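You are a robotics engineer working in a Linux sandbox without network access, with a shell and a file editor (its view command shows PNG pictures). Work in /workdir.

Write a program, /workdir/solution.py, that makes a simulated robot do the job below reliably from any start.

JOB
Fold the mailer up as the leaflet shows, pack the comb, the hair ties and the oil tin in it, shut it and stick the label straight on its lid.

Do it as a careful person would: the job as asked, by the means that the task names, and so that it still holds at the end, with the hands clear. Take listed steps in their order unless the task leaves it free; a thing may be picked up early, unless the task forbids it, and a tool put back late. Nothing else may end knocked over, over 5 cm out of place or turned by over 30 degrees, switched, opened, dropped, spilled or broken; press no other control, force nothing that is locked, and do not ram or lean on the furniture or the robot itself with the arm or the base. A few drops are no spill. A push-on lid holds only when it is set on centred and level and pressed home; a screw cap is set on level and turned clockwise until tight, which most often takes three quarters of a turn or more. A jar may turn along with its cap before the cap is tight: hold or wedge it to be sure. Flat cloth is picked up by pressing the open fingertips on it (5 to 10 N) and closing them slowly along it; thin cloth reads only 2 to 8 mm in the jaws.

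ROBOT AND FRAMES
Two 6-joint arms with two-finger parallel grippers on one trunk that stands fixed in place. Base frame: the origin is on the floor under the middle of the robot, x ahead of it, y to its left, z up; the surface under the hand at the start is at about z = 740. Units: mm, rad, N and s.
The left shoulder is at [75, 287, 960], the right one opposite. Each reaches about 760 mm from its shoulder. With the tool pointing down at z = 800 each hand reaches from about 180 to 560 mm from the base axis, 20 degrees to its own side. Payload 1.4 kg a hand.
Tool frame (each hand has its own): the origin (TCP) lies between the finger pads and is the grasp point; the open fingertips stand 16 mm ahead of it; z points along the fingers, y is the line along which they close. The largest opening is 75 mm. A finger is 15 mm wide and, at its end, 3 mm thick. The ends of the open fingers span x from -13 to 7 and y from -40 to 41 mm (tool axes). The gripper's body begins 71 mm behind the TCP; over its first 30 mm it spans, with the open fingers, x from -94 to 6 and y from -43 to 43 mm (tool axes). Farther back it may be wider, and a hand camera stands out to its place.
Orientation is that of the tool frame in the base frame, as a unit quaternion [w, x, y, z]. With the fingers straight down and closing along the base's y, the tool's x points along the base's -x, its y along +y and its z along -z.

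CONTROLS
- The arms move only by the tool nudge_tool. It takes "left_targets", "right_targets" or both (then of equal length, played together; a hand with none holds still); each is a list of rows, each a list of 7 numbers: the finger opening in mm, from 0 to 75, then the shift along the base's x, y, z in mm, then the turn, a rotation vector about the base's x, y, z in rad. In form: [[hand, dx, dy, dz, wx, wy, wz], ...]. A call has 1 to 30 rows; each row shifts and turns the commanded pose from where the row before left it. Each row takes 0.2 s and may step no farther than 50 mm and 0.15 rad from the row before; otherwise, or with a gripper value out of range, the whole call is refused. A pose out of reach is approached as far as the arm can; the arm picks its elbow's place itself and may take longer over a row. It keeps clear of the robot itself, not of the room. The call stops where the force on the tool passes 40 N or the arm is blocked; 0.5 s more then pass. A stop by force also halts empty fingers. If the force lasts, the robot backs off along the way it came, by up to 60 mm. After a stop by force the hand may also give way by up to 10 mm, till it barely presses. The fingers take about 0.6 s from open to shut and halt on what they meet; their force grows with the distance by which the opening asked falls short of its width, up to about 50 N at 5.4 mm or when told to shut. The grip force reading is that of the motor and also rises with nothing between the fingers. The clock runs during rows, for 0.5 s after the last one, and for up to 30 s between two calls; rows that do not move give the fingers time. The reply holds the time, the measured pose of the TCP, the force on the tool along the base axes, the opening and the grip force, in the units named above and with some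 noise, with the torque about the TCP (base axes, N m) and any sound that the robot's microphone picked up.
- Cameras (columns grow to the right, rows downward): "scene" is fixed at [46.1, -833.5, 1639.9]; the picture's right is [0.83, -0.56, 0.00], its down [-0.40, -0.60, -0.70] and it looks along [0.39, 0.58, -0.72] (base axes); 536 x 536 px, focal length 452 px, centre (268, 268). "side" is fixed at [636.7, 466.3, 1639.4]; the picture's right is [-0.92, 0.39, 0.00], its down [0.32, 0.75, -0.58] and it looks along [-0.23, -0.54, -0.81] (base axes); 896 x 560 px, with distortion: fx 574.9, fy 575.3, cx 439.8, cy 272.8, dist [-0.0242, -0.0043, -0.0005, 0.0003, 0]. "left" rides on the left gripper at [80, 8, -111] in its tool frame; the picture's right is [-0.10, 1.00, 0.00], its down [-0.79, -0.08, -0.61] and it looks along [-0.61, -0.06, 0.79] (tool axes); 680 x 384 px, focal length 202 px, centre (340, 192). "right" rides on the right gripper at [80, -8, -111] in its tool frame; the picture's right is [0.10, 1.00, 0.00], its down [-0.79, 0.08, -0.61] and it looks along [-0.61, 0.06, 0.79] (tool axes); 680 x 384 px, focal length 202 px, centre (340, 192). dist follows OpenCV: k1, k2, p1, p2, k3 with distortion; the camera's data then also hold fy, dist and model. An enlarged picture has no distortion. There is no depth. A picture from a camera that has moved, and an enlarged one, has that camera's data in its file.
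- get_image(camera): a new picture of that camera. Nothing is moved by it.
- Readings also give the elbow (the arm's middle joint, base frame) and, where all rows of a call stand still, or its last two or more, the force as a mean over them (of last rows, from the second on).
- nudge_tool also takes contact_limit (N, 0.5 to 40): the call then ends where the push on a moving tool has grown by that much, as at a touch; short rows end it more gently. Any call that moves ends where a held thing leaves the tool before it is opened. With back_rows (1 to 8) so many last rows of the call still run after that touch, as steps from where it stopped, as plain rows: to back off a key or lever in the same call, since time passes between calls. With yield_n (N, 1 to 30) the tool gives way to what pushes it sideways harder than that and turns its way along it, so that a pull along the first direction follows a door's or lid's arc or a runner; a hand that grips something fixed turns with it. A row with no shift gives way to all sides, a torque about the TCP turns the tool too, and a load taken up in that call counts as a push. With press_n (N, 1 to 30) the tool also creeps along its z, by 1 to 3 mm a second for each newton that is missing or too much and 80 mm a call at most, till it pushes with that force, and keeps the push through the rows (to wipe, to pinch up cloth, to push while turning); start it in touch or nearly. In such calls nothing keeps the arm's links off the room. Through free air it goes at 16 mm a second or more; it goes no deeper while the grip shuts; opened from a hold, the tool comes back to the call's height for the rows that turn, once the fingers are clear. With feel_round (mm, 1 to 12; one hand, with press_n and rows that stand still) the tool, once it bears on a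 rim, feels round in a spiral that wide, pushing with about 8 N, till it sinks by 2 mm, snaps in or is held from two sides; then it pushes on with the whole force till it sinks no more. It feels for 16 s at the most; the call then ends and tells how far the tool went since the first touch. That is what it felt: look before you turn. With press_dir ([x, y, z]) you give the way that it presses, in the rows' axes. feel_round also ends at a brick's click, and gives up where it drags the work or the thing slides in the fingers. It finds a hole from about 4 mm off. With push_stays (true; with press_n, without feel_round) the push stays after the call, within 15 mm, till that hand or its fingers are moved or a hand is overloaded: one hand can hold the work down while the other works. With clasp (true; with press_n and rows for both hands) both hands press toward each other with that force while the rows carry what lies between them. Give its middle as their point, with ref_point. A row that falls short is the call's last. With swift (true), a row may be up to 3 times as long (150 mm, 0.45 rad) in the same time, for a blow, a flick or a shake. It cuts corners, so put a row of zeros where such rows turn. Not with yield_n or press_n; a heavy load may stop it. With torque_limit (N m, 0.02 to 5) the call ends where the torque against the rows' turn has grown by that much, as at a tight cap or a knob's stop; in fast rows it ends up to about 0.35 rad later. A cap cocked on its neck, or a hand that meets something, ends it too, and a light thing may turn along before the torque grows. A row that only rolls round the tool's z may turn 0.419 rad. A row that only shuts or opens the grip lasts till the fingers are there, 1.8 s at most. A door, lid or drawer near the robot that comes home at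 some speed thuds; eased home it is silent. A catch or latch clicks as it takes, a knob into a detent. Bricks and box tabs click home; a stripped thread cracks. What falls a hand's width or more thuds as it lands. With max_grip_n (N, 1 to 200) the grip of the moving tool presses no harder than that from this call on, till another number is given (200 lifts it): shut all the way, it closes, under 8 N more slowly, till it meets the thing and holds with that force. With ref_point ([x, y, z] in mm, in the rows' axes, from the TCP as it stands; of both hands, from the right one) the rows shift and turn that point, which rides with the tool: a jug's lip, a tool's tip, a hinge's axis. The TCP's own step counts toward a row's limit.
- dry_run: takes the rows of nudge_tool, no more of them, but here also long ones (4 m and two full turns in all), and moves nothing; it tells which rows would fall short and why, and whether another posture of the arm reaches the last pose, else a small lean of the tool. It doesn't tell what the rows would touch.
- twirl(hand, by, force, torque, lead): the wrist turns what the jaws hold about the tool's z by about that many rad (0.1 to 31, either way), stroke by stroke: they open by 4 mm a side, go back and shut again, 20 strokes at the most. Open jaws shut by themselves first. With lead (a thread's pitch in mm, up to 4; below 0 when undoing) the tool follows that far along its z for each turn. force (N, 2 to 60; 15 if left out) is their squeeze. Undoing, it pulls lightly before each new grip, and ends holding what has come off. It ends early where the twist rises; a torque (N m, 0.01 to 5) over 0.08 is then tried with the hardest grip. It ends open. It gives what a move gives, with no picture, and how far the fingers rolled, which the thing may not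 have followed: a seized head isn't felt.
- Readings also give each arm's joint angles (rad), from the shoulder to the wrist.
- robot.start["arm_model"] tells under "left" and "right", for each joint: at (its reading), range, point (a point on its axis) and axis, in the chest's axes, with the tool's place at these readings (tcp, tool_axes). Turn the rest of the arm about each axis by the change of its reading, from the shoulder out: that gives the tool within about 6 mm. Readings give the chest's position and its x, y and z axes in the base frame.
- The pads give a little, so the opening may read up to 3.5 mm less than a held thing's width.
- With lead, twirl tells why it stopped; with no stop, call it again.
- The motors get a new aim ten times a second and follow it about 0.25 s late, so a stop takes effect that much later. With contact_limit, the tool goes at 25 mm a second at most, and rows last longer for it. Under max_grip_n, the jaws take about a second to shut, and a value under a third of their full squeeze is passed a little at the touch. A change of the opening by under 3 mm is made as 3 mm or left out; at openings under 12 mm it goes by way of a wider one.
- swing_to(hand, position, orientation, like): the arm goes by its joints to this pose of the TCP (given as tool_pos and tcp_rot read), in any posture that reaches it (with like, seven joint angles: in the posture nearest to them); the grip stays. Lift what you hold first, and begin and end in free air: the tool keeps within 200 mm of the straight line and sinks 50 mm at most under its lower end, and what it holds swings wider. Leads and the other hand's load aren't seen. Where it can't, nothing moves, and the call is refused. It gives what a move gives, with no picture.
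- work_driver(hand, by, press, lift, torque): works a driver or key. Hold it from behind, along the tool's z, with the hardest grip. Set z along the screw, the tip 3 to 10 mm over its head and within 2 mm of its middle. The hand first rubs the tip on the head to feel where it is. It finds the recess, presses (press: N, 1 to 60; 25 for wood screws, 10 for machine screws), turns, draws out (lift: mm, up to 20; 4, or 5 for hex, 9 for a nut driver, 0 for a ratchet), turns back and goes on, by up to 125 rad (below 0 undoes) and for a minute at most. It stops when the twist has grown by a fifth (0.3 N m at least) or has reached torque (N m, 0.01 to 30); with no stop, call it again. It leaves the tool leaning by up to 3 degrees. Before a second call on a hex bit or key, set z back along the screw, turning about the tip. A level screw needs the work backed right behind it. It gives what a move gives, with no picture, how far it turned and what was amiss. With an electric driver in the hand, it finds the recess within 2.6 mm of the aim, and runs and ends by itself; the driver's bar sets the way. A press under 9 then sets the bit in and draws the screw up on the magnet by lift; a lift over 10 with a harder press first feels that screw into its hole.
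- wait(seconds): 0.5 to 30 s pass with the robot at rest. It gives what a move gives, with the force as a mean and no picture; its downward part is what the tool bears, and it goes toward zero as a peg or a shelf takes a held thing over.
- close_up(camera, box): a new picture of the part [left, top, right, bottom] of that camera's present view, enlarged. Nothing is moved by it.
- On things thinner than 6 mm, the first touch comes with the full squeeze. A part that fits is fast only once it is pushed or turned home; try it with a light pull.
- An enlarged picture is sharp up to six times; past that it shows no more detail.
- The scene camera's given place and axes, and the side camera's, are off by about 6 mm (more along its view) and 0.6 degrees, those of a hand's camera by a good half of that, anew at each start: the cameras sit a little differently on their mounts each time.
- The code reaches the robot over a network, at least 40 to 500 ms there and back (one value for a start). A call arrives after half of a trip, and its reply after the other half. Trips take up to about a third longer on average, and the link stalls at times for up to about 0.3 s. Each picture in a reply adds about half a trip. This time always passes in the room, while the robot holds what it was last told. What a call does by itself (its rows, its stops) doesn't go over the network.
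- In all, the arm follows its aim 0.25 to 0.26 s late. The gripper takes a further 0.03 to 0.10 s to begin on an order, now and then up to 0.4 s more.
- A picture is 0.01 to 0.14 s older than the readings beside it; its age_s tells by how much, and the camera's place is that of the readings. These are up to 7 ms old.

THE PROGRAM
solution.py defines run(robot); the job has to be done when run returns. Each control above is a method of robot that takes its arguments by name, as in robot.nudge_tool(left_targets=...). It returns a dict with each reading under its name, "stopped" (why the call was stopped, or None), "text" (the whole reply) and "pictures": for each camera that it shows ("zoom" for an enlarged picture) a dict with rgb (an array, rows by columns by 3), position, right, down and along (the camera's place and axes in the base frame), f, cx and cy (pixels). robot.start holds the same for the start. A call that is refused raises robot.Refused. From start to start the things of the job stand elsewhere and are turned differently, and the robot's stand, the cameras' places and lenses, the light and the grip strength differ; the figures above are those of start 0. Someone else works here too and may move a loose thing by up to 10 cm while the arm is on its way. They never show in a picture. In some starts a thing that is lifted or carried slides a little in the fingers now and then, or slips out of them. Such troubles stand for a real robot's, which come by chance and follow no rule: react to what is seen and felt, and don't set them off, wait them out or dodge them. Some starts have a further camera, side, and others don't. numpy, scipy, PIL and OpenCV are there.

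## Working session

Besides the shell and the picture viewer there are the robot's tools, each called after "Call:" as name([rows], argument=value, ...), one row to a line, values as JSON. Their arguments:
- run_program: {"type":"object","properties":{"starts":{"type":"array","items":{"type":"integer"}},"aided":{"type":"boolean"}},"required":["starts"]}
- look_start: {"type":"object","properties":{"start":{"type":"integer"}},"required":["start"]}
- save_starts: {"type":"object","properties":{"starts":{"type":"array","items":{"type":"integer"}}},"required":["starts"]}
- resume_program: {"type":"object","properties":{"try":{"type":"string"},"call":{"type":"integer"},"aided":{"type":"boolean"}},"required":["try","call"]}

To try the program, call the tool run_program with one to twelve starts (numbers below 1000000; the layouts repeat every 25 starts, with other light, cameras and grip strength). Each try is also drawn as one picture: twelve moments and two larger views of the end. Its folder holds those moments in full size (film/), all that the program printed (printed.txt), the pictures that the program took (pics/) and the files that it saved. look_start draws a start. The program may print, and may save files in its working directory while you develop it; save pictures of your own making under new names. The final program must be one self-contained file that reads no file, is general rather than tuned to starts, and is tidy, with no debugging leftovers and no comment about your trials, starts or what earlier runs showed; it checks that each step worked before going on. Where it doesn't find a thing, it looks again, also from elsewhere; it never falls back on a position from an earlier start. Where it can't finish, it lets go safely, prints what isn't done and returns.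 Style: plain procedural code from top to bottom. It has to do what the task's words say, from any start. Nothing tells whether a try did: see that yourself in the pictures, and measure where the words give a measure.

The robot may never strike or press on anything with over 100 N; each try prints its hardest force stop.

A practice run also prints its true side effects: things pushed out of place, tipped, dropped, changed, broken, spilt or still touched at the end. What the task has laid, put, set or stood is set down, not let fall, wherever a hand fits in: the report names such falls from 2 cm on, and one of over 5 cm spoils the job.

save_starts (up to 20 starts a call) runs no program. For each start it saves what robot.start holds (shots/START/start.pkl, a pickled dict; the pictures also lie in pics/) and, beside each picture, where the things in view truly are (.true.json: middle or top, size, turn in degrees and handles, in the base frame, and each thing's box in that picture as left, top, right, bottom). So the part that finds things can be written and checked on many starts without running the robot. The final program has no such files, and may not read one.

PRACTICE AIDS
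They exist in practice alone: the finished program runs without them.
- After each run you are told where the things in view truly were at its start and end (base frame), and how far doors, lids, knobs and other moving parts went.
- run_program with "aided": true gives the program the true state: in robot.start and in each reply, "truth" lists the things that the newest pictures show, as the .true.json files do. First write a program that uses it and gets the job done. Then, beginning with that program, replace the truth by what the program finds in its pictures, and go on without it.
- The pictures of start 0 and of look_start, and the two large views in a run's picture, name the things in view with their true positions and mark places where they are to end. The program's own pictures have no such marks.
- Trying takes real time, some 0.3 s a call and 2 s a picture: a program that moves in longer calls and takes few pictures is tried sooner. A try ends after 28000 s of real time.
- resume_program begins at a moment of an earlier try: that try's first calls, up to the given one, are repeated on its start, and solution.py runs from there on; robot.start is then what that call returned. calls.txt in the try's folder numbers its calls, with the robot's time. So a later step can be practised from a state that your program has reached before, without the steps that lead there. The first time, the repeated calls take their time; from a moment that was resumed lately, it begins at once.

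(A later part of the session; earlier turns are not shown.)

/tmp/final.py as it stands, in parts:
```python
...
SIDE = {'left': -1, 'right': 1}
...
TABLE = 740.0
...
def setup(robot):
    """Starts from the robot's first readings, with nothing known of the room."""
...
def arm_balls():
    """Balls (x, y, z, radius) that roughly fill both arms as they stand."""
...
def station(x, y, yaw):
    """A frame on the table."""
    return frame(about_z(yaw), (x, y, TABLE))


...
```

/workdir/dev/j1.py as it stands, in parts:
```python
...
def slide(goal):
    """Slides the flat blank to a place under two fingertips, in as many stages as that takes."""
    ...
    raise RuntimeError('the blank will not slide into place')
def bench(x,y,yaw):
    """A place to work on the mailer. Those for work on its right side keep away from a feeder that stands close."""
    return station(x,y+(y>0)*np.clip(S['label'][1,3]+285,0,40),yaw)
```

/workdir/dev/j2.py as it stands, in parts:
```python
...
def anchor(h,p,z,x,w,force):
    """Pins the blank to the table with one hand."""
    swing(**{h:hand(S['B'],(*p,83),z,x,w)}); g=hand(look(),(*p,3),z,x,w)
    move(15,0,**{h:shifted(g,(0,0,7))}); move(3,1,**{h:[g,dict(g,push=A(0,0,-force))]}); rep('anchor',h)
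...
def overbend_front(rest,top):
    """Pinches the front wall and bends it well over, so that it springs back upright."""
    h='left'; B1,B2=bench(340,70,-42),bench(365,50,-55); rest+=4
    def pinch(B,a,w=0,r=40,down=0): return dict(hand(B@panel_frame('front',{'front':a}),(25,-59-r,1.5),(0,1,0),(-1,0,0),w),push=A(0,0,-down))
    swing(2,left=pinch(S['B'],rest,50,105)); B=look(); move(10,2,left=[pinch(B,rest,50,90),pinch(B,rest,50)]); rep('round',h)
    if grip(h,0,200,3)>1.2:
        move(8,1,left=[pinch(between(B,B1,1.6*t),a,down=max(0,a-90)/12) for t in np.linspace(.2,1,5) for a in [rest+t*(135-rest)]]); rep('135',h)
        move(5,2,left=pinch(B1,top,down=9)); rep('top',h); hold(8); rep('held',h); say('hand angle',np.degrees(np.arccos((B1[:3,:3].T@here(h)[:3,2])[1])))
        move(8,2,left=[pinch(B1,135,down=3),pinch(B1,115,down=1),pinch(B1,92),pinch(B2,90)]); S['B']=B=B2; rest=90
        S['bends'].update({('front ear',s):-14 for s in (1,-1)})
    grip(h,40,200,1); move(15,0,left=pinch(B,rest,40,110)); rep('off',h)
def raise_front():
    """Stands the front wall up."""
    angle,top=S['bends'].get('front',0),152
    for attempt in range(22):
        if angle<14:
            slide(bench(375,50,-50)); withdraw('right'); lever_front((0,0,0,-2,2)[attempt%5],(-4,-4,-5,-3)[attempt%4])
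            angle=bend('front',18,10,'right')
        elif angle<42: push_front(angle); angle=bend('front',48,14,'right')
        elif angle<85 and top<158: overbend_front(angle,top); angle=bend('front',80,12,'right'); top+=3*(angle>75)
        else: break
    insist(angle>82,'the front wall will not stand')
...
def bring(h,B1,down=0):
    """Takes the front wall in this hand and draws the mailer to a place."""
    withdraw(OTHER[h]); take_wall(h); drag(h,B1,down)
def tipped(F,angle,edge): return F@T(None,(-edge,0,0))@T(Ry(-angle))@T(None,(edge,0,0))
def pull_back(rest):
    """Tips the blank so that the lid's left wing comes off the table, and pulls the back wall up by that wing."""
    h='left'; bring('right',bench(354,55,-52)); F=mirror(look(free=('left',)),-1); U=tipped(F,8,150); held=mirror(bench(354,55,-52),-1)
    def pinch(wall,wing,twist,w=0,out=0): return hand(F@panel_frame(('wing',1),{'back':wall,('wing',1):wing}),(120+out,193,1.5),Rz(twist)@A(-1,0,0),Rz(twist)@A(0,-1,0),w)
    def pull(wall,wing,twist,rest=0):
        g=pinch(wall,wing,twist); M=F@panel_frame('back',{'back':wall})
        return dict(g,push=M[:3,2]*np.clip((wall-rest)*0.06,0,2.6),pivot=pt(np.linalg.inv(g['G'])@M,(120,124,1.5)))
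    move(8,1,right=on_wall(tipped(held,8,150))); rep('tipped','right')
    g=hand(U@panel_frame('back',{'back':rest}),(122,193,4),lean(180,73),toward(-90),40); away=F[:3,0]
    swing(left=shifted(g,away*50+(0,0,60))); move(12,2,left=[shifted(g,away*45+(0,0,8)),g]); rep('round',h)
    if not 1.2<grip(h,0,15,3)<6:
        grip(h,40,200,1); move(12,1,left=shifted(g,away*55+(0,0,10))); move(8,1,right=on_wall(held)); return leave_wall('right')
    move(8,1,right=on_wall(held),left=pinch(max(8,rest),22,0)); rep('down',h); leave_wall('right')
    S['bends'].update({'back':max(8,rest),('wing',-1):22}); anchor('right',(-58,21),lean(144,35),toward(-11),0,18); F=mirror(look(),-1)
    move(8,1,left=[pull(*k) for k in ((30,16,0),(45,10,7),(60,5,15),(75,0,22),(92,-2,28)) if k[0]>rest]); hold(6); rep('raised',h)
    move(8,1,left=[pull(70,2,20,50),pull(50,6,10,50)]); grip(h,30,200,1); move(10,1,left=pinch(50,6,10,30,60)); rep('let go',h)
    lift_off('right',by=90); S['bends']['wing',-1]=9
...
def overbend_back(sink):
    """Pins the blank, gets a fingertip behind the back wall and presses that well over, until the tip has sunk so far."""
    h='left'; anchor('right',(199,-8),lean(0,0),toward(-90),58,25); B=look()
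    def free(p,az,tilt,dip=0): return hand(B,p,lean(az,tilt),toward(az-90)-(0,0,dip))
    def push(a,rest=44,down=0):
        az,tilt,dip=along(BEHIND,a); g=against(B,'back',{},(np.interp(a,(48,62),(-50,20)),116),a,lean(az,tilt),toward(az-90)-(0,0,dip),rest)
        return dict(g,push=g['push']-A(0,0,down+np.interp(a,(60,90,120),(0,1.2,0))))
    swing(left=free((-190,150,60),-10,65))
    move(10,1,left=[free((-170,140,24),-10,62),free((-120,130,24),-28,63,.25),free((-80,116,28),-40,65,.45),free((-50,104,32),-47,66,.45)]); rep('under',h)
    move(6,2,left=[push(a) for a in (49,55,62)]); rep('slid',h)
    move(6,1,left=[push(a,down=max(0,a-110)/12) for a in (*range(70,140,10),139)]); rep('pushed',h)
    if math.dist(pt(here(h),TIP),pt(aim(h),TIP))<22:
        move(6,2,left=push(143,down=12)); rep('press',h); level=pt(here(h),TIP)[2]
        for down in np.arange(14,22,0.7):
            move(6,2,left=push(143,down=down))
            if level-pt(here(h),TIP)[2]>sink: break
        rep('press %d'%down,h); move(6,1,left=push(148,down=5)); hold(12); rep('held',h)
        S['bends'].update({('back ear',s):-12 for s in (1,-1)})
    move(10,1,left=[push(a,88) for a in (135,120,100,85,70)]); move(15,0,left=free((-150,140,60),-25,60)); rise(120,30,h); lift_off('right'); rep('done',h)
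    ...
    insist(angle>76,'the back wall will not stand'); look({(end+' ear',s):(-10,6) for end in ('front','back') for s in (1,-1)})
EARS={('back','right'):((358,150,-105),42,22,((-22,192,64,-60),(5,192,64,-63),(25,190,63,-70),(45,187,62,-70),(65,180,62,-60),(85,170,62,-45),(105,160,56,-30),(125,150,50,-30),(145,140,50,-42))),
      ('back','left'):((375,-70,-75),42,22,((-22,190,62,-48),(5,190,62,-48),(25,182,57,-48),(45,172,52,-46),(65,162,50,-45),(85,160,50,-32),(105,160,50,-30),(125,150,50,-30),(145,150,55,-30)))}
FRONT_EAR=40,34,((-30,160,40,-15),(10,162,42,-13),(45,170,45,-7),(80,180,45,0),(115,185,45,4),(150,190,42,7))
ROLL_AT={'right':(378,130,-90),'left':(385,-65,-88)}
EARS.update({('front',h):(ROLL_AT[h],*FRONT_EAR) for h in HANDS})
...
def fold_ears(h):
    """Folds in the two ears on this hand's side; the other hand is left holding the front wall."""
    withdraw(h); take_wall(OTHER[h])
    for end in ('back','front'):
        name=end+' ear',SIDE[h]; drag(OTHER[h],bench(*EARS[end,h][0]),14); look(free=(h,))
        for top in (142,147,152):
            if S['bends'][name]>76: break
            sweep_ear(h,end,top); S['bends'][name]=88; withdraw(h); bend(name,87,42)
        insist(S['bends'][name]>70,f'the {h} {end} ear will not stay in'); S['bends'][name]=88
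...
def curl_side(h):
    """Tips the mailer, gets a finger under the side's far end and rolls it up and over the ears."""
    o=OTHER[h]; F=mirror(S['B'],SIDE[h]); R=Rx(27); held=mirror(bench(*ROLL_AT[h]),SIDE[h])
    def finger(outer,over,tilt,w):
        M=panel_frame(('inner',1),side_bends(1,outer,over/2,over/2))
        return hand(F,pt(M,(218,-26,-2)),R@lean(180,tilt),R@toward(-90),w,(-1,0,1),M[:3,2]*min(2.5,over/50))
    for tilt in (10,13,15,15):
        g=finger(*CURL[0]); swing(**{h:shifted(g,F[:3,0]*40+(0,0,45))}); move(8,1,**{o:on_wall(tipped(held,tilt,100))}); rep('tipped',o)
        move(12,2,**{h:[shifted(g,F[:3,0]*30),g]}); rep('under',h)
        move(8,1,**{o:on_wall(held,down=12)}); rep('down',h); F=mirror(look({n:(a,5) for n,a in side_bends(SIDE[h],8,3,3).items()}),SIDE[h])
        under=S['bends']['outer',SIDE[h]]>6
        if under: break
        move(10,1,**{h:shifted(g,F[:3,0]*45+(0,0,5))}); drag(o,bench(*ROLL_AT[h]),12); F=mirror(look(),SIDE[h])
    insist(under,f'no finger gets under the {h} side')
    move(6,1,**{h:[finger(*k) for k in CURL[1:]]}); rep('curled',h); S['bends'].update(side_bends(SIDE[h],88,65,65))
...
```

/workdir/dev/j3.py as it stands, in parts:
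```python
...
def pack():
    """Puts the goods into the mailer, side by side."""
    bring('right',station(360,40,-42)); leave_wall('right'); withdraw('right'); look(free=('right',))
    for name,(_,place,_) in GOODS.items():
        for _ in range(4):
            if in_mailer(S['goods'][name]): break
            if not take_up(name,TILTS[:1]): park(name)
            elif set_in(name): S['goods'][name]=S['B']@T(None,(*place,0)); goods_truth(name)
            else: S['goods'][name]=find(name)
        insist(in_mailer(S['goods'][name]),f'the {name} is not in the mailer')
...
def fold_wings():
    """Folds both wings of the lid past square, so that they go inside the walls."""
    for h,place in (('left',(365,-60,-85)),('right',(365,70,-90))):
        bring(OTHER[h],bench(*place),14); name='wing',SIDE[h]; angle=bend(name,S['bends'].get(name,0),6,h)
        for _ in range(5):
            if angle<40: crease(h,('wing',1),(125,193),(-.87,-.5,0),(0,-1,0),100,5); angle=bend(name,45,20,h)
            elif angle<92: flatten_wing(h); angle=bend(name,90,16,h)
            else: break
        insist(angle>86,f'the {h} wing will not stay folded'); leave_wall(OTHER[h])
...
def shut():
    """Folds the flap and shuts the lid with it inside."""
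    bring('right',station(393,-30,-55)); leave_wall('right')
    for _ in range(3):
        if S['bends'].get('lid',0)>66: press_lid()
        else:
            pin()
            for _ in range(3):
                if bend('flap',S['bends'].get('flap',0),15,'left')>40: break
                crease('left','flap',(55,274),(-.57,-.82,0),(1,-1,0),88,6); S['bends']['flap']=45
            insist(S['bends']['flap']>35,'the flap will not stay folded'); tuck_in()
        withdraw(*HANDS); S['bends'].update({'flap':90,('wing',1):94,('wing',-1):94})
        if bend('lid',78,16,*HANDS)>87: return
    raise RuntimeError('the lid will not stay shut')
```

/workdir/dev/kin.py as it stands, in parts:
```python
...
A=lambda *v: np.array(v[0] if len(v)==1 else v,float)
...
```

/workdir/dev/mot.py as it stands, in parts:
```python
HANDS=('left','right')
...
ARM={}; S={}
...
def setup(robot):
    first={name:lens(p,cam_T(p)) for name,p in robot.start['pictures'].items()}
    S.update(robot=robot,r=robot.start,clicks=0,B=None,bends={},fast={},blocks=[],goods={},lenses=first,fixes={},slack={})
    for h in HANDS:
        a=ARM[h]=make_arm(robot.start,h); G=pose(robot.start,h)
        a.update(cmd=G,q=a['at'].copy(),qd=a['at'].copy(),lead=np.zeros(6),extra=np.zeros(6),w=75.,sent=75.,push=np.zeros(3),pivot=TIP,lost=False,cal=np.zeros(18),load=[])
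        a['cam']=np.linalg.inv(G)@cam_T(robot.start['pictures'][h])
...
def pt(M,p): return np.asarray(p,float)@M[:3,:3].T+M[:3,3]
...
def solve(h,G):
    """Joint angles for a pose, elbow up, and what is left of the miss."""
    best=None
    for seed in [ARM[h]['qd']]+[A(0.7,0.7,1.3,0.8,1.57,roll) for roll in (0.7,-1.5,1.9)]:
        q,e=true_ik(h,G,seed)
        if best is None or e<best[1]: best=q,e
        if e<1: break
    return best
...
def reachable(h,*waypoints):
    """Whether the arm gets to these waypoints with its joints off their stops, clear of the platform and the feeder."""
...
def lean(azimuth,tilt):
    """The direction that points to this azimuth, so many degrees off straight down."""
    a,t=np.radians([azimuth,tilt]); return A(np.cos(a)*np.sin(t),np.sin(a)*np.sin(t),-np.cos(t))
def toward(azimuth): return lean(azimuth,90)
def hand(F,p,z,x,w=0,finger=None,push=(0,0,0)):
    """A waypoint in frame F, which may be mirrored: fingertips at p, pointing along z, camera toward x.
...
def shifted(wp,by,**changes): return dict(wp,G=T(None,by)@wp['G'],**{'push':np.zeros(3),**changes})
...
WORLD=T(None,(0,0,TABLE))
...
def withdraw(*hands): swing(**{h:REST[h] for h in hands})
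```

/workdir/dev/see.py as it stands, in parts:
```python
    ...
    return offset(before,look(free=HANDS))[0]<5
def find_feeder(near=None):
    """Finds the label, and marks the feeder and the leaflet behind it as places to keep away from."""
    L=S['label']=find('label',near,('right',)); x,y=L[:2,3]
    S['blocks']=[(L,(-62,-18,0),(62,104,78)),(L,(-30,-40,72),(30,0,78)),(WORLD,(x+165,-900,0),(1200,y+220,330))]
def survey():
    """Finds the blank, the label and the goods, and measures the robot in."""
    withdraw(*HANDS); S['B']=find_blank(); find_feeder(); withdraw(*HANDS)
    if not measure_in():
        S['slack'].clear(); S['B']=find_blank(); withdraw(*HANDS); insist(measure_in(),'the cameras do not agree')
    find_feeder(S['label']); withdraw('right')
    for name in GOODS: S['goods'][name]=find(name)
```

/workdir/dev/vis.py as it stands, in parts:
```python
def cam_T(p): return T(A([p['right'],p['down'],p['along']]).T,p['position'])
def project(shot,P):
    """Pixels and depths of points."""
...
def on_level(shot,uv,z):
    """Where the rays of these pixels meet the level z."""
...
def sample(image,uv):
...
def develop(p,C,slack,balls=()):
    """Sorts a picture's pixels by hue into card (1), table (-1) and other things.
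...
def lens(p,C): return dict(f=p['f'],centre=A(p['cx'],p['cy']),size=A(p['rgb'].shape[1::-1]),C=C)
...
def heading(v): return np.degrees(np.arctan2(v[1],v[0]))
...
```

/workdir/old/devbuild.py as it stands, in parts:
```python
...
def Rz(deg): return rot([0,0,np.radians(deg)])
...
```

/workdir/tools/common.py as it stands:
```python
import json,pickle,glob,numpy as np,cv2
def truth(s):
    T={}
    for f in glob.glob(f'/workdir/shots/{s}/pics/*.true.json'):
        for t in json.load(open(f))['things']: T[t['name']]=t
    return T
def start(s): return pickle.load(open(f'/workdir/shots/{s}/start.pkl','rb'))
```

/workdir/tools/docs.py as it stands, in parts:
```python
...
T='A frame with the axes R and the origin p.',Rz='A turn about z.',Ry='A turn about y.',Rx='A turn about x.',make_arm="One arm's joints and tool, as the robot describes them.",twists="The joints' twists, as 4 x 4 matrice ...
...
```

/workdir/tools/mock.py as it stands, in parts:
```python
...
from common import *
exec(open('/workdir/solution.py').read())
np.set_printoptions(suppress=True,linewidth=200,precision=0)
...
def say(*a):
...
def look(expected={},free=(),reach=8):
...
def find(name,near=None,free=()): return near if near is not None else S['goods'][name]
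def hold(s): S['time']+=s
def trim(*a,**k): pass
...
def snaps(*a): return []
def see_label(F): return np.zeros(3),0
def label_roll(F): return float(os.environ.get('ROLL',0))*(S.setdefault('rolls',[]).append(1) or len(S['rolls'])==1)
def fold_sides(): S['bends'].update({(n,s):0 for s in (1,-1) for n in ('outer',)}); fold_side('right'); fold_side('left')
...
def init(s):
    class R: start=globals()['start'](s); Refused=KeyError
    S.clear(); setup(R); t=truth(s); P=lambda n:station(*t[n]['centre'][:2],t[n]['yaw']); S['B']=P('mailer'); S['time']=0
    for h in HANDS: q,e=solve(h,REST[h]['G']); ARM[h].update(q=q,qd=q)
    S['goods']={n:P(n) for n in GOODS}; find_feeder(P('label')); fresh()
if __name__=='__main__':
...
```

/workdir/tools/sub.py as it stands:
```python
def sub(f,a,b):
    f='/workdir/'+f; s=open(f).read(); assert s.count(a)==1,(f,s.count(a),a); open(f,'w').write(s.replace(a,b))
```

View /workdir/view/a.png

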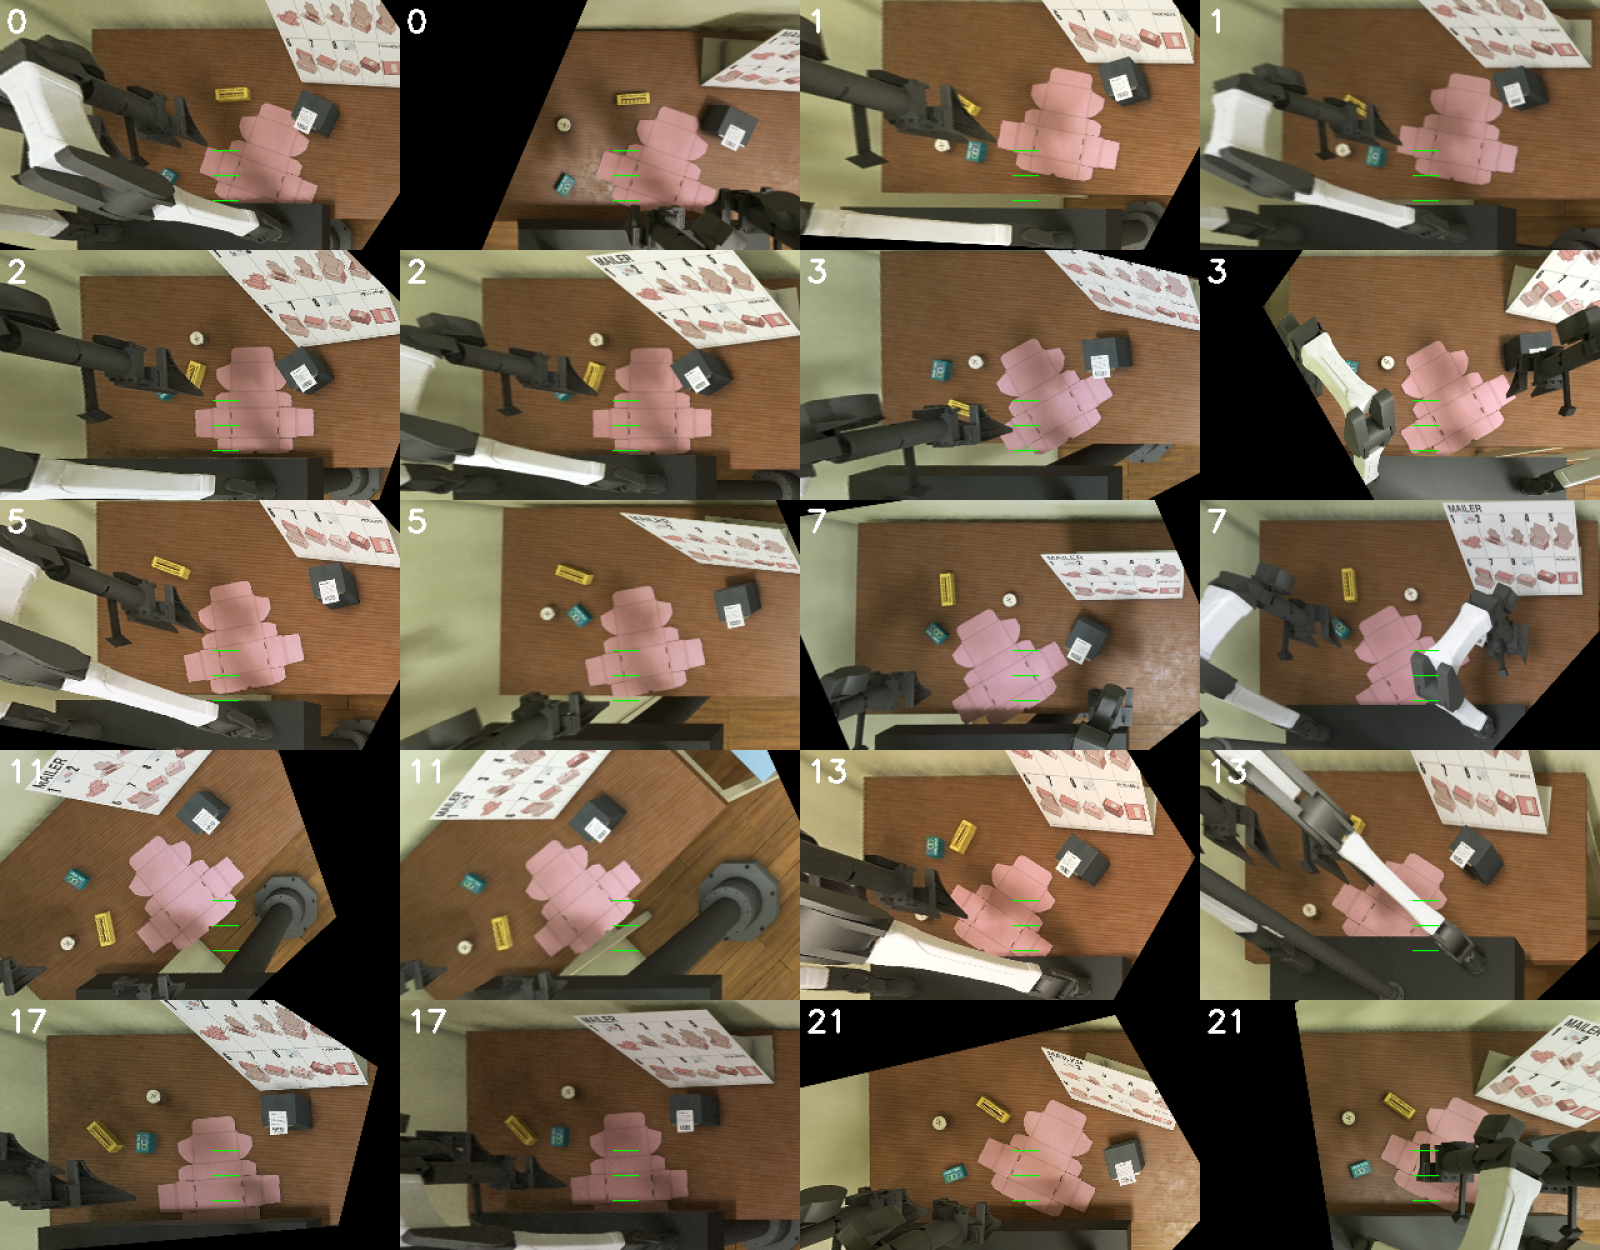

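```bash
cd /workdir; cat > tools/mk.sh <<'E'
cd /workdir; cat dev/kin.py dev/box.py dev/mot.py dev/vis.py dev/cal.py dev/goods.py dev/see.py dev/j1.py dev/j2.py dev/j3.py dev/j4.py dev/dbg.py dev/main.py dev/exp.py > old/devbuild.py; python3 -m py_compile old/devbuild.py
if [ "$1" = use ]; then cp old/devbuild.py solution.py; fi
E
sh tools/mk.sh; sed -i "s#/workdir/solution.py#/workdir/old/devbuild.py#; s/def label_roll(F):/def label_roll(F,free):/" tools/mock.py
cat > /tmp/l.py <<'E'
import sys; sys.argv=['x']
src=open('/workdir/tools/mock.py').read().split("if __name__")[0]; exec(src)
init(11); L=S['label']
for h in HANDS:
    print(h,ARM[h]['pt'][0])
    for tilt in (48,57,64,72,80,88):
        row=[]
        for az in (30,50,70,90,110,130):
            for sgn in (-1,1):
                g=hand(L,A(-19*toward(az)[0],-24,75),lean(az,tilt),toward(az+90*sgn),0)
                q,e=solve(h,g['G']); row.append('%d%s:%3.0f%s'%(az,'-+'[sgn>0],e,'*' if reachable(h,g,shifted(g,(0,0,90))) else ' '))
        print(tilt,' '.join(row))
p=start(11)['pictures']['scene']; sh=lens(p,cam_T(p)); print(on_level(sh,A([(342,276),(473,432),(289,133),(130,166),(218,480),(255,536)]),740))
E
python3 /tmp/l.py
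```

```text
left [ 60. 300. 919.]
48 30-:  0* 30+:  0  50-:  1  50+: 42  70-: 89  70+: 94  90-:216  90+:127  110-:249  110+:197  130-:236  130+:250 
57 30-:  0* 30+:  0* 50-:  0* 50+: 21  70-: 72  70+: 89  90-:192  90+:161  110-:250  110+:235  130-:247  130+:218 
64 30-:  0* 30+:  0* 50-:  0* 50+:  8  70-: 53  70+: 78  90-:205  90+:132  110-:252  110+:237  130-:257  130+:266 
72 30-:  0* 30+:  0* 50-:  0* 50+:  0  70-: 22  70+: 68  90-:182  90+:154  110-:256  110+:238  130-:269  130+:271 
80 30-:  0* 30+:  0* 50-:  0* 50+:  0  70-:  0* 70+: 61  90-:102  90+:135  110-:261  110+:228  130-:284  130+:275 
88 30-:  0* 30+:  0* 50-:  0* 50+:  0  70-:  0* 70+: 56  90-: 46  90+:128  110-:213  110+:218  130-:304  130+:280 
right [  60. -300.  919.]
48 30-: 58  30+: 17  50-: 17  50+:  0  70-:  0  70+:  0  90-:  0  90+: 36  110-: 52  110+: 88  130-:165  130+:154 
57 30-: 43  30+:  3  50-:  0  50+:  0* 70-:  0* 70+:  0* 90-:  0* 90+: 13  110-: 29  110+: 73  130-:150  130+:117 
64 30-: 30  30+:  0* 50-:  0* 50+:  0* 70-:  0* 70+:  0* 90-:  0* 90+:  0  110-: 13  110+: 61  130-:132  130+:136 
72 30-: 21  30+:  0* 50-:  0* 50+:  0* 70-:  0* 70+:  0* 90-:  0* 90+:  0  110-:  0* 110+: 45  130-:101  130+:126 
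80 30-: 15  30+:  0* 50-:  0* 50+:  0* 70-:  0* 70+:  0* 90-:  0* 90+:  0* 110-:  0* 110+: 43  130-: 35  130+:105 
88 30-: 22  30+:  0* 50-:  0* 50+:  0* 70-:  0* 70+:  0* 90-:  0* 90+:  0  110-:  0* 110+: 50  130-: 33  130+:114 
[[ 734.  350.  740.]
 [1069.    4.  740.]
 [ 358. 1086.  740.]
 [-102.  656.  740.]
 [ 638. -242.  740.]
 [ 732. -305.  740.]]
```

```bash
cd /workdir; sed -n 32,40p dev/vis.py; cat dev/goods.py; cat > /tmp/t.py <<'E'
exec(open('/workdir/tools/off.py').read())
import time
def near_edge(shots,B):
    """The frame of the table's near edge, with x pointing into the table: the plainest straight end of wood behind the blank."""
    turn,out,along=np.meshgrid(np.arange(-60,60.1,1),np.arange(30,400,4.),np.arange(-500,501,20.),indexing='ij')
    cos,sin=np.cos(np.radians(turn)),np.sin(np.radians(turn)); score=0
    points=np.stack([B[0,3]-out*cos-along*sin,B[1,3]-out*sin+along*cos,0*out+TABLE],-1).reshape(-1,along.shape[-1],3)
    for shot in shots:
        uv=project(shot,points)[0]
        def seen(image): return sample(image.astype('f4'),uv).reshape(*turn.shape,-1)
        colour,wood,bare=np.log(seen(shot['rgb'])+10),seen(shot['kind']<0),seen((shot['arms']==0)&(shot['kind']<=0))
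        step=np.abs(colour[:,3:]-colour[:,:-3]).max(-1,keepdims=True)
        score+=(np.clip(step-0.1,-0.05,0.15)*wood[:,:-3]*bare[:,3:]*bare[:,:-3]).sum((2,3))
    i,j=np.unravel_index(score.argmax(),score.shape)
    return T(Rz(turn[i,j,0]),B[:3,3]-toward(turn[i,j,0])*(out[i,j,0]+6)),score.max(),score[np.abs(turn[:,0,0]-turn[i,0,0])>12].max()
if __name__=='__main__':
  for s in list(range(25))+list(range(100,118))+[123,124]:
    class R: start=globals()['start'](s)
    setup(R); t=truth(s); B=station(*t['mailer']['centre'][:2],t['mailer']['yaw']); t0=time.time()
    shots=[develop(p,cam_T(p),(1,1),arm_balls()) for n,p in R.start['pictures'].items() if n in('scene','side')]
    o=[]
    for sh in (shots,shots[:1]):
        E,a,b=near_edge(sh,B); o.append('az %4.0f x0 %4.0f score %.1f / %.1f'%(heading(E[:3,0]),E[:2,3]@E[:2,0]/E[0,0],a,b))
    print(s,' | '.join(o))
E
python3 /tmp/t.py
```

```text
def covered(shot,balls):
    """The part of the picture that these balls hide."""
    mask=np.zeros(shot['size'][::-1].astype(int),'u1')
    for *middle,radius in balls:
        uv,depth=project(shot,A(middle))
        if depth>radius+15: cv2.circle(mask,tuple(uv.astype(int)),int(shot['f']*radius/depth),1,-1)
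    return mask
def first_hit(frames,eye,P):
    """How far along the rays from the eye to these points, as a share, the nearest card lies."""
SIZES={'comb':(125,40,16),'hair ties':(75,48,16),'oil tin':(52,52,18),'label':(80,60,75)}
def colour_masks(shot,name):
    """The pixels that have this thing's colour, by looser and stricter measures."""
    red,green,blue=cv2.split(shot['rgb']); table=shot['kind']<0
    if name=='comb': return [(2*green-red-blue>level*(green+30))&(red>0.9*green) for level in (0.14,0.21,0.28)]
    if name=='hair ties': return [green-red>level*(green+30) for level in (0.08,0.2)]
    pale=(blue>0.62*red)&(green>0.89*red); dull=np.median(blue[table]) if table.any() else 80
    return [pale&(blue>min(level*dull,top)) for level,top in ((1.4,150),(1.8,185),(2.3,215),(2.9,240))]
def blobs(shot,name):
    """Patches of this thing's colour: how badly each fits its size, and its frame on the table."""
    length,breadth,height=SIZES[name]; boxy=name in ('comb','hair ties'); z=TABLE+(height/2 if boxy else height); found=[]
    outlines=[]
    for mask in colour_masks(shot,name):
        mask=cv2.morphologyEx(mask.astype('u1'),cv2.MORPH_CLOSE,disc(1))
        cv2.fillPoly(mask,cv2.findContours(mask,cv2.RETR_EXTERNAL,cv2.CHAIN_APPROX_SIMPLE)[0],1)
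        mask=cv2.morphologyEx(mask,cv2.MORPH_OPEN,disc(0 if boxy else 1+2.5*shot['f']/max(shot['C'][2,3]-z,100)))
        outlines+=cv2.findContours(mask,cv2.RETR_EXTERNAL,cv2.CHAIN_APPROX_NONE)[0]
    for outline in outlines:
        if len(outline)<25: continue
        uv=cv2.convexHull(outline)[:,0]+0.5; hull=on_level(shot,uv,z)[:,:2].astype('f4')
        (x,y),(a,b),yaw=cv2.minAreaRect(hull); F=station(x,y,yaw if a>b else yaw+90); eye=pt(np.linalg.inv(F),shot['C'][:3,3])
        if not (150<x<950 and abs(y)<750) or (uv<2).any() or (uv>shot['size']-2).any(): continue
        sides=np.abs(eye[:2])/eye[2]*height*boxy; area=(length*breadth+length*sides[1]+breadth*sides[0])*(np.pi/4 if name=='oil tin' else 1)
        misfit=abs(max(a,b)-length-sides[0])+abs(min(a,b)-breadth-sides[1])+25*abs(cv2.contourArea(hull)/area-1)
        found.append((misfit+0.7*np.linalg.norm(eye)/shot['f'],F))
    return found
def spot(shots,name,near=None):
    """The frame of one of the goods or of the label, or None. The label's y points into the feeder."""
    best=14,None
    for shot in shots:
        for misfit,F in blobs(shot,name):
            if name=='label':
                F=F@T(Rz(-90 if F[0,0]>0 else 90)); patches=[[(x,y*s,75) for x in (-20,0,20) for y in (55,70,85)] for s in (0.2,1)]
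                label,feeder=np.median(sample(shot['rgb'],project(shot,pt(F,patches))[0])[...,0],1); misfit+=99*(feeder>0.6*label)
            elif name=='oil tin':
                ring=pt(F,[toward(a)*45+(0,0,9) for a in range(0,360,20)]); misfit+=10*(sample(shot['kind'],project(shot,ring)[0][None])==0).mean()
            if misfit<best[0] and (near is None or offset(near,F)[0]<140): best=misfit,F
    S['misfit']=best[0] #dbg
    return best[1]
0 az    0 x0  125 score 4.9 / 1.9 | az   -1 x0 -101 score 2.8 / 1.7
1 az   -1 x0  223 score 7.1 / 2.0 | az    0 x0  225 score 7.2 / 1.6
2 az    0 x0  177 score 7.3 / 2.5 | az    0 x0  173 score 5.7 / 1.6
3 az   -1 x0  227 score 5.8 / 2.4 | az    0 x0  225 score 3.9 / 1.7
4 az    0 x0  177 score 9.5 / 4.2 | az   -1 x0  163 score 5.1 / 1.4
5 az    0 x0  223 score 8.6 / 2.2 | az    1 x0  222 score 5.5 / 1.5
6 az    0 x0  119 score 6.4 / 1.6 | az   -2 x0  201 score 2.3 / 0.8
7 az    0 x0  149 score 4.3 / 2.1 | az    0 x0  149 score 4.3 / 2.2
8 az    0 x0  124 score 5.5 / 2.8 | az    0 x0  160 score 5.1 / 1.8
9 az    1 x0  180 score 7.3 / 2.2 | az    0 x0  180 score 5.8 / 1.8
10 az    0 x0  190 score 10.0 / 1.7 | az    0 x0  174 score 6.2 / 1.4
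11 az   45 x0  377 score 7.4 / 2.9 | az   45 x0  377 score 3.7 / 2.0
12 az    0 x0  175 score 8.2 / 2.3 | az    0 x0  171 score 4.4 / 1.6
13 az    2 x0  169 score 2.5 / 2.3 | az    2 x0  169 score 2.4 / 1.6
14 az    0 x0  178 score 8.5 / 2.6 | az   -1 x0  183 score 4.0 / 1.8
15 az    0 x0  221 score 12.6 / 1.9 | az    0 x0  225 score 6.8 / 1.5
16 az    1 x0  188 score 9.2 / 3.0 | az   -1 x0  188 score 4.6 / 1.7
17 az   -2 x0  146 score 5.4 / 3.0 | az    1 x0  126 score 4.7 / 1.6
18 az   -1 x0  166 score 9.7 / 3.3 | az   -1 x0  166 score 5.3 / 2.1
19 az   -3 x0  204 score 7.5 / 3.5 | az   -3 x0  204 score 4.9 / 3.1
20 az    0 x0  177 score 9.7 / 2.8 | az    0 x0  177 score 5.9 / 2.0
21 az   -3 x0  138 score 5.7 / 2.7 | az    1 x0   79 score 4.1 / 1.7
22 az    0 x0  125 score 5.0 / 2.1 | az    0 x0  125 score 5.0 / 1.3
23 az    0 x0  277 score 7.7 / 2.2 | az    0 x0  273 score 2.3 / 1.6
24 az    0 x0  218 score 8.5 / 2.2 | az    0 x0  222 score 4.1 / 1.7
100 az   -5 x0  155 score 3.8 / 1.5 | az   -1 x0  171 score 3.3 / 0.9
101 az    0 x0  225 score 10.4 / 3.1 | az    0 x0  217 score 5.7 / 2.8
102 az   -1 x0  123 score 7.7 / 2.5 | az   -5 x0  159 score 2.1 / 1.6
103 az    0 x0  141 score 5.0 / 2.8 | az   -1 x0  163 score 4.7 / 2.1
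104 az   -3 x0  190 score 8.0 / 2.5 | az    0 x0  161 score 5.5 / 2.1
105 az    1 x0  214 score 7.6 / 1.7 | az    0 x0  211 score 5.3 / 1.3
106 az    0 x0  127 score 5.4 / 2.6 | az   -1 x0  160 score 4.2 / 1.3
107 az    0 x0  181 score 10.2 / 3.4 | az    0 x0  157 score 4.7 / 2.1
108 az   -1 x0  145 score 4.4 / 2.0 | az   -1 x0  145 score 4.4 / 1.9
109 az    0 x0  192 score 7.6 / 2.9 | az    0 x0  172 score 6.2 / 1.8
110 az   -2 x0  184 score 10.6 / 2.2 | az   -1 x0  187 score 6.6 / 1.5
111 az   45 x0  366 score 7.4 / 3.9 | az   44 x0  369 score 3.6 / 1.9
112 az    0 x0  171 score 11.2 / 3.3 | az    0 x0  171 score 5.8 / 2.1
113 az    0 x0  184 score 4.2 / 2.0 | az    0 x0  248 score 2.5 / 2.3
114 az    0 x0  178 score 5.4 / 2.4 | az   -6 x0  204 score 2.3 / 1.1
115 az   -1 x0  210 score 5.3 / 2.0 | az    1 x0  192 score 4.9 / 1.5
116 az    0 x0  126 score 7.3 / 2.5 | az    0 x0  130 score 6.3 / 1.9
117 az    0 x0  126 score 5.5 / 2.8 | az    0 x0  126 score 4.9 / 1.4
123 az    0 x0  277 score 8.3 / 2.3 | az    0 x0  281 score 5.1 / 1.5
124 az   -1 x0  221 score 8.1 / 2.0 | az   -1 x0  221 score 5.7 / 1.4
```

```bash
cd /workdir; cat > /tmp/e.py <<'E'
import sys; sys.path.insert(0,'/workdir/tools')
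from sub import sub
from common import truth
print({n:t['centre'][:2] for n,t in truth(111).items() if 'mailer ' not in n})
sub('dev/see.py','''def find_feeder(near=None):''','''def near_edge(shots):
    """The frame of the table's near edge, with x pointing into the table: the plainest straight end of wood behind the blank."""
    turn,out,aside=np.meshgrid(np.arange(-60,61.),np.arange(30,400,4.),np.arange(-500,501,20.),indexing='ij')
    cos,sin=np.cos(np.radians(turn)),np.sin(np.radians(turn)); middle=S['B'][:3,3]; score=0
    points=middle+np.stack([-out*cos-aside*sin,aside*cos-out*sin,0*out],-1).reshape(-1,aside.shape[-1],3)
    for shot in shots:
        uv=project(shot,points)[0]; images=shot['rgb'],shot['kind']<0,(shot['arms']==0)&(shot['kind']<=0)
        colour,wood,bare=(sample(image.astype('f4'),uv).reshape(*turn.shape,-1) for image in images)
        step=np.abs(np.log((colour[:,3:]+10)/(colour[:,:-3]+10))).max(-1,keepdims=True)
        score+=(np.clip(step-0.1,-0.05,0.15)*wood[:,:-3]*bare[:,3:]*bare[:,:-3]).sum((2,3))
    best=*np.unravel_index(score.argmax(),score.shape),0; say('EDGE',turn[best],middle-toward(turn[best])*(out[best]+6),float(score.max()))
    return T(Rz(turn[best]),middle-toward(turn[best])*(out[best]+6))
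def find_feeder(near=None):''')
sub('dev/see.py',"""L=S['label']=find('label',near,('right',)); x,y=L[:2,3]""","""L=S['label']=find('label',near,('right',)); square=T(S['edge'][:3,:3],L[:3,3])""")
sub('dev/see.py',"(WORLD,(x+165,-900,0),(1200,y+220,330))","(square,(165,-600,0),(700,220,330))")
sub('dev/see.py',"""    find_feeder(S['label']); withdraw('right')
""","""    withdraw(*HANDS); S['edge']=near_edge(snaps()); find_feeder(S['label']); withdraw('right')
""")
sub('dev/mot.py',"blocks=[],goods={}","blocks=[],edge=WORLD,goods={}")
sub('dev/j1.py','''def bench(x,y,yaw):
    """A place to work on the mailer. Those for work on its right side keep away from a feeder that stands close."""
    return station(x,y+(y>0)*np.clip(S['label'][1,3]+285,0,40),yaw)''','''def on_table(B,*points):
    """A place for the mailer, moved in from the table's edge until these points of it, which will be pressed on, are borne."""
    inside=pt(np.linalg.inv(S['edge'])@B,[(x,y,0) for x,y in points])[:,0].min()
    return T(None,S['edge'][:3,0]*max(0,25-inside))@B
def bench(x,y,yaw,point=(58,-59)):
    """A place to work on the mailer. Those for work on its right side keep away from a feeder that stands close."""
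    return on_table(station(x,y+(y>0)*np.clip(S['label'][1,3]+285,0,40),yaw),point)''')
sub('dev/j2.py',"slide(bench(375,50,-50))","slide(bench(375,50,-50,(0,-95)))")
sub('dev/j2.py',"B1,B2=bench(340,70,-42),bench(365,50,-55)","B1,B2=bench(340,70,-42,(25,-59)),bench(365,50,-55,(25,-59))")
sub('dev/j2.py',"((358,150,-105),42","((358,150,-105,(-58,-59)),42")
sub('dev/j2.py',"'right':(378,130,-90)","'right':(378,130,-90,(-58,-59))")
sub('dev/j3.py',"('right',(365,70,-90))","('right',(365,70,-90,(-58,-59)))")
sub('dev/j3.py',"bring('right',station(360,40,-42))","bring('right',on_table(station(360,40,-42),(0,-45)))")
sub('dev/j3.py',"bring('right',station(393,-30,-55))","bring('right',on_table(station(393,-30,-55),(91,-14),(0,-59)))")
sub('tools/mock.py',"S['goods']={n:P(n)","S['edge']={11:station(370,0,45),23:station(277,0,0)}.get(s%25,station(200,0,0)); S['goods']={n:P(n)")
E
python3 /tmp/e.py; sh tools/mk.sh; S=1 python3 tools/mock.py 'clear_table,raise_front,raise_back,fold_sides,pack,fold_wings,shut,stick_label' 11 13
```

```text
{'mailer': [388.0, 136.0], 'comb': [299.0, 467.0], 'hair ties': [494.0, 578.0], 'oil tin': [247.0, 603.0], 'label': [729.0, 24.0]}
layout 11
   slide [388. 136.] -50.0 [412. 127.] -50.0 {'left': (-120, 90), 'right': (120, -90)}
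   IK short left 23.80995310091083 [371. 105. 768.] [ 15.  78.  51.  86.  38. -48.]
  FAILED the left hand cannot reach its work ['<module>', 'raise_front', 'overbend_front', 'move', 'insist']
  cpu 2 time 181 [array([555., 455.,  10.]), array([345., 455.,  10.]), array([435., 455.,  10.])]
layout 13
   slide [308. 137.] -122.0 [348. 109.] -78.8 {'left': (-120, 90), 'right': (110, 20)}
   slide [348. 109.] -78.8 [375.  90.] -49.99999999999999 {'left': (-120, 90), 'right': (120, -90)}
  peel:pinch label       r  j(17, 'l', 4) plat 66 arm 107 link (41, 'r', 'body', 'lid') block (-6, 'r', 'tip', 'label')
  cpu 19 time 1187 [array([362.,  42., -42.]), array([374.,  10., -42.]), array([319.,  58., -42.])]
```

```bash
cd /workdir; cat > /tmp/e.py <<'E'
import sys,re; sys.path.insert(0,'/workdir/tools')
from sub import sub
s=open('dev/j1.py').read(); s=s[:s.index('def on_table(')]+'''def on_table(h,B,points):
    """A place for this hand's work, swung round its arm's foot until the points of the mailer that get pressed on lie well on the table."""
    foot=T(None,ARM[h]['pt'][0]); places=[foot@T(Rz(turn))@np.linalg.inv(foot)@B for turn in sorted(range(-30,31),key=abs)]
    return max(places,key=lambda F:min(22,*pt(np.linalg.inv(S['edge'])@F,[(x,y,0) for x,y in points])[:,0]))
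def bench(h,x,y,yaw,*points):
    """A place for this hand to work on the mailer, which is pressed on at its front wall unless other points are given.
    The places toward the left keep away from a feeder that stands close."""
    return on_table(h,station(x,y+(y>0)*np.clip(S['label'][1,3]+285,0,40),yaw),points or [(-58*SIDE[h],-59)])
'''
open('dev/j1.py','w').write(s)
sub('dev/j2.py',"slide(bench(375,50,-50,(0,-95)))","slide(bench('left',375,50,-50,(0,-95)))")
sub('dev/j2.py',"B1,B2=bench(340,70,-42,(25,-59)),bench(365,50,-55,(25,-59))","B1,B2=bench(h,340,70,-42,(25,-59)),bench(h,365,50,-55,(25,-59))")
sub('dev/j2.py',"((358,150,-105,(-58,-59)),42","((358,150,-105),42")
sub('dev/j2.py',"'right':(378,130,-90,(-58,-59))","'right':(378,130,-90)")
s=open('dev/j2.py').read()
s=s.replace("bench(354,55,-52)","bench('left',*BACK_AT)").replace("bench(*ROLL_AT[h])","bench(h,*ROLL_AT[h])").replace("bench(*EARS[end,h][0])","bench(h,*EARS[end,h][0])").replace("def pull_back(","BACK_AT=354,55,-52,(-58,21),(220,-8)\ndef pull_back(")
open('dev/j2.py','w').write(s)
sub('dev/j3.py',"('right',(365,70,-90,(-58,-59)))","('right',(365,70,-90))")
sub('dev/j3.py',"bench(*place)","bench(h,*place)")
sub('dev/j3.py',"on_table(station(360,40,-42),(0,-45))","on_table('left',station(360,40,-42),[(0,-45)])")
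sub('dev/j3.py',"on_table(station(393,-30,-55),(91,-14),(0,-59))","on_table('left',station(393,-30,-55),[(91,-14),(0,-59)])")
sub('tools/mock.py',"def hold(s)","""_drag=drag
def drag(h,B1,down=0):
    if os.environ.get('S'): print('  drag',h,B1[:2,3],round(heading(B1[:3,0])))
    _drag(h,B1,down)
def hold(s)""")
E
python3 /tmp/e.py; sh tools/mk.sh; grep -n "bench(" dev/j[234].py | cut -c1-150;  S=1 L=8 python3 tools/mock.py 'clear_table,raise_front,raise_back,fold_sides,pack,fold_wings,shut,stick_label' 11 23
```

```text
dev/j2.py:36:    h='left'; B1,B2=bench(h,340,70,-42,(25,-59)),bench(h,365,50,-55,(25,-59)); rest+=4
dev/j2.py:50:            slide(bench('left',375,50,-50,(0,-95))); withdraw('right'); lever_front((0,0,0,-2,2)[attempt%5],(-4,-4,-5,-3)[attempt%4])
dev/j2.py:81:    h='left'; bring('right',bench('left',*BACK_AT)); F=mirror(look(free=('left',)),-1); U=tipped(F,8,150); held=mirror(bench('left',*BACK
dev/j2.py:122:            if offset(S['B'],bench('left',*BACK_AT))[0]>25: bring('right',bench('left',*BACK_AT)); leave_wall('right')
dev/j2.py:149:        name=end+' ear',SIDE[h]; drag(OTHER[h],bench(h,*EARS[end,h][0]),14); look(free=(h,))
dev/j2.py:163:    o=OTHER[h]; F=mirror(S['B'],SIDE[h]); R=Rx(27); held=mirror(bench(h,*ROLL_AT[h]),SIDE[h])
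dev/j2.py:173:        move(10,1,**{h:shifted(g,F[:3,0]*45+(0,0,5))}); drag(o,bench(h,*ROLL_AT[h]),12); F=mirror(look(),SIDE[h])
dev/j3.py:58:        bring(OTHER[h],bench(h,*place),14); name='wing',SIDE[h]; angle=bend(name,S['bends'].get(name,0),6,h)
layout 11
   slide [388. 136.] -50.0 [401. 136.] -42.0 {'left': (-120, 90), 'right': (0, -90)}
  drag right [358. 100.] -51
   IK short right 246.4654948765527 [477. -60. 766.] [ 31. 116.   4.  86.  90.  -8.]
  FAILED the right hand cannot reach its work ['<module>', 'raise_back', 'overbend_back', 'anchor', 'move', 'insist']
  cpu 3 time 275 [array([555., 455.,  10.]), array([345., 455.,  10.]), array([435., 455.,  10.])]
layout 23
  draw_in:drawn          l  j(44, 'l', 2) plat 224 arm 475 link (7, 'l', 'cam', 'inner-') block (306, 'l', 'tip', 'leaflet')
  take_up:got comb       l  j(34, 'l', 4) plat 231 arm 474 link (7, 'l', 'cam', 'inner-') block (323, 'l', 'tip', 'leaflet')
   slide [361.  25.] -91.0 [375.  82.] -49.999999999999986 {'left': (-120, 90), 'right': (120, -90)}
  drag right [354.  87.] -52
  overbend_back:under    l  j(12, 'l', 5) plat 46 arm 203 link (-4, 'l', 'body', 'lid') block (391, 'l', 'tip', 'leaflet')
  overbend_back:slid     l  j(21, 'l', 4) plat 174 arm 132 link (-26, 'l', 'body', 'lid') block (324, 'l', 'tip', 'leaflet')
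  overbend_back:pushed   l  j(26, 'l', 5) plat 136 arm 79 link (-32, 'l', 'body', 'lid') block (303, 'l', 'tip', 'feeder')
  overbend_back:done     l  j(11, 'r', 4) plat 87 arm 77 link (-32, 'l', 'body', 'lid') block (122, 'r', 'tip', 'feeder')
  drag left [358. 182.] -105
  drag:dragged           l  j(16, 'l', 6) plat 30 arm 273 link (-17, 'l', 'body', 'wing-') block (380, 'l', 'tip', 'feeder')
  drag left [378. 162.] -90
  drag right [375. -70.] -75
  drag right [385. -65.] -88
  drag right [360.  40.] -42
  drag:dragged           r  j(15, 'r', 6) plat 121 arm 268 link (-21, 'r', 'motor', 'flap') block (137, 'r', 'cam', 'feeder')
  drag right [365. -60.] -85
  drag left [365. 102.] -90
  drag right [393. -30.] -55
  peel:pinch label       r  j(17, 'l', 4) plat 66 arm 92 link (45, 'l', 'cam', 'outer-') block (-7, 'r', 'tip', 'label')
  cpu 23 time 1199 [array([362.,  42., -42.]), array([374.,  10., -42.]), array([319.,  58., -42.])]
```

```bash
cd /workdir; cat > /tmp/e.py <<'E'
import sys,re; sys.path.insert(0,'/workdir/tools')
from sub import sub
sub('dev/j2.py',"(-58,21),(220,-8)","(-58,21),(170,0)")
sub('dev/j2.py',"""    h='left'; anchor('right',(199,-8),lean(0,0),toward(-90),58,25); B=look()""","""    h='left'; far=math.dist(pt(S['B'],(199,-8,0))[:2],ARM['right']['pt'][0,:2])
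    anchor('right',(199,-8),lean(90,np.clip((far-475)/2,0,20)),toward(-90),58,25); B=look()""")
E
python3 /tmp/e.py; sh tools/mk.sh; S=1 L=8 python3 tools/mock.py 'clear_table,raise_front,raise_back,fold_sides,pack,fold_wings,shut,stick_label' 11
```

```text
layout 11
   slide [388. 136.] -50.0 [401. 136.] -42.0 {'left': (-120, 90), 'right': (0, -90)}
  drag right [354.  95.] -52
  overbend_back:under    l  j(15, 'l', 5) plat 46 arm 203 link (-4, 'l', 'body', 'lid') block (144, 'l', 'motor', 'leaflet')
  overbend_back:slid     l  j(19, 'l', 4) plat 174 arm 132 link (-26, 'l', 'body', 'lid') block (91, 'l', 'motor', 'leaflet')
  overbend_back:pushed   l  j(27, 'l', 5) plat 136 arm 79 link (-32, 'l', 'body', 'flap') block (93, 'l', 'motor', 'leaflet')
  overbend_back:done     l  j(9, 'r', 4) plat 87 arm 77 link (-32, 'l', 'body', 'lid') block (94, 'l', 'motor', 'leaflet')
  drag left [358. 190.] -105
  drag:dragged           l  j(14, 'l', 6) plat 30 arm 281 link (-17, 'l', 'body', 'wing-') block (279, 'l', 'motor', 'leaflet')
  drag left [378. 170.] -90
  drag right [469.  38.] -58
  drag:dragged           r  j(26, 'r', 6) plat 111 arm 96 link (2, 'r', 'motor', 'flap') block (195, 'r', 'tip', 'label')
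  drag right [478.  46.] -71
  drag right [389.  79.] -35
  drag right [461.  52.] -67
  drag left [365. 110.] -90
  drag right [450.  40.] -44
  drag:dragged           r  j(11, 'r', 6) plat 99 arm 157 link (-21, 'r', 'motor', 'flap') block (183, 'r', 'cam', 'label')
  peel:pinch label       r  j(17, 'l', 4) plat 110 arm 85 link (45, 'l', 'cam', 'outer-') block (-6, 'r', 'tip', 'label')
   IK short right 11.03918260086609 [484.  46. 861.] [39. 65. 33. 67. 88. -7.]
   IK short right 3.2717640623442743 [484.  46. 829.] [39. 74. 20. 70. 88. -7.]
   IK short right 3.261427759035581 [484.  46. 829.] [39. 74. 20. 70. 88. -7.]
  cpu 18 time 1181 [array([391.,  81., -35.]), array([407.,  51., -35.]), array([347.,  91., -35.])]
```

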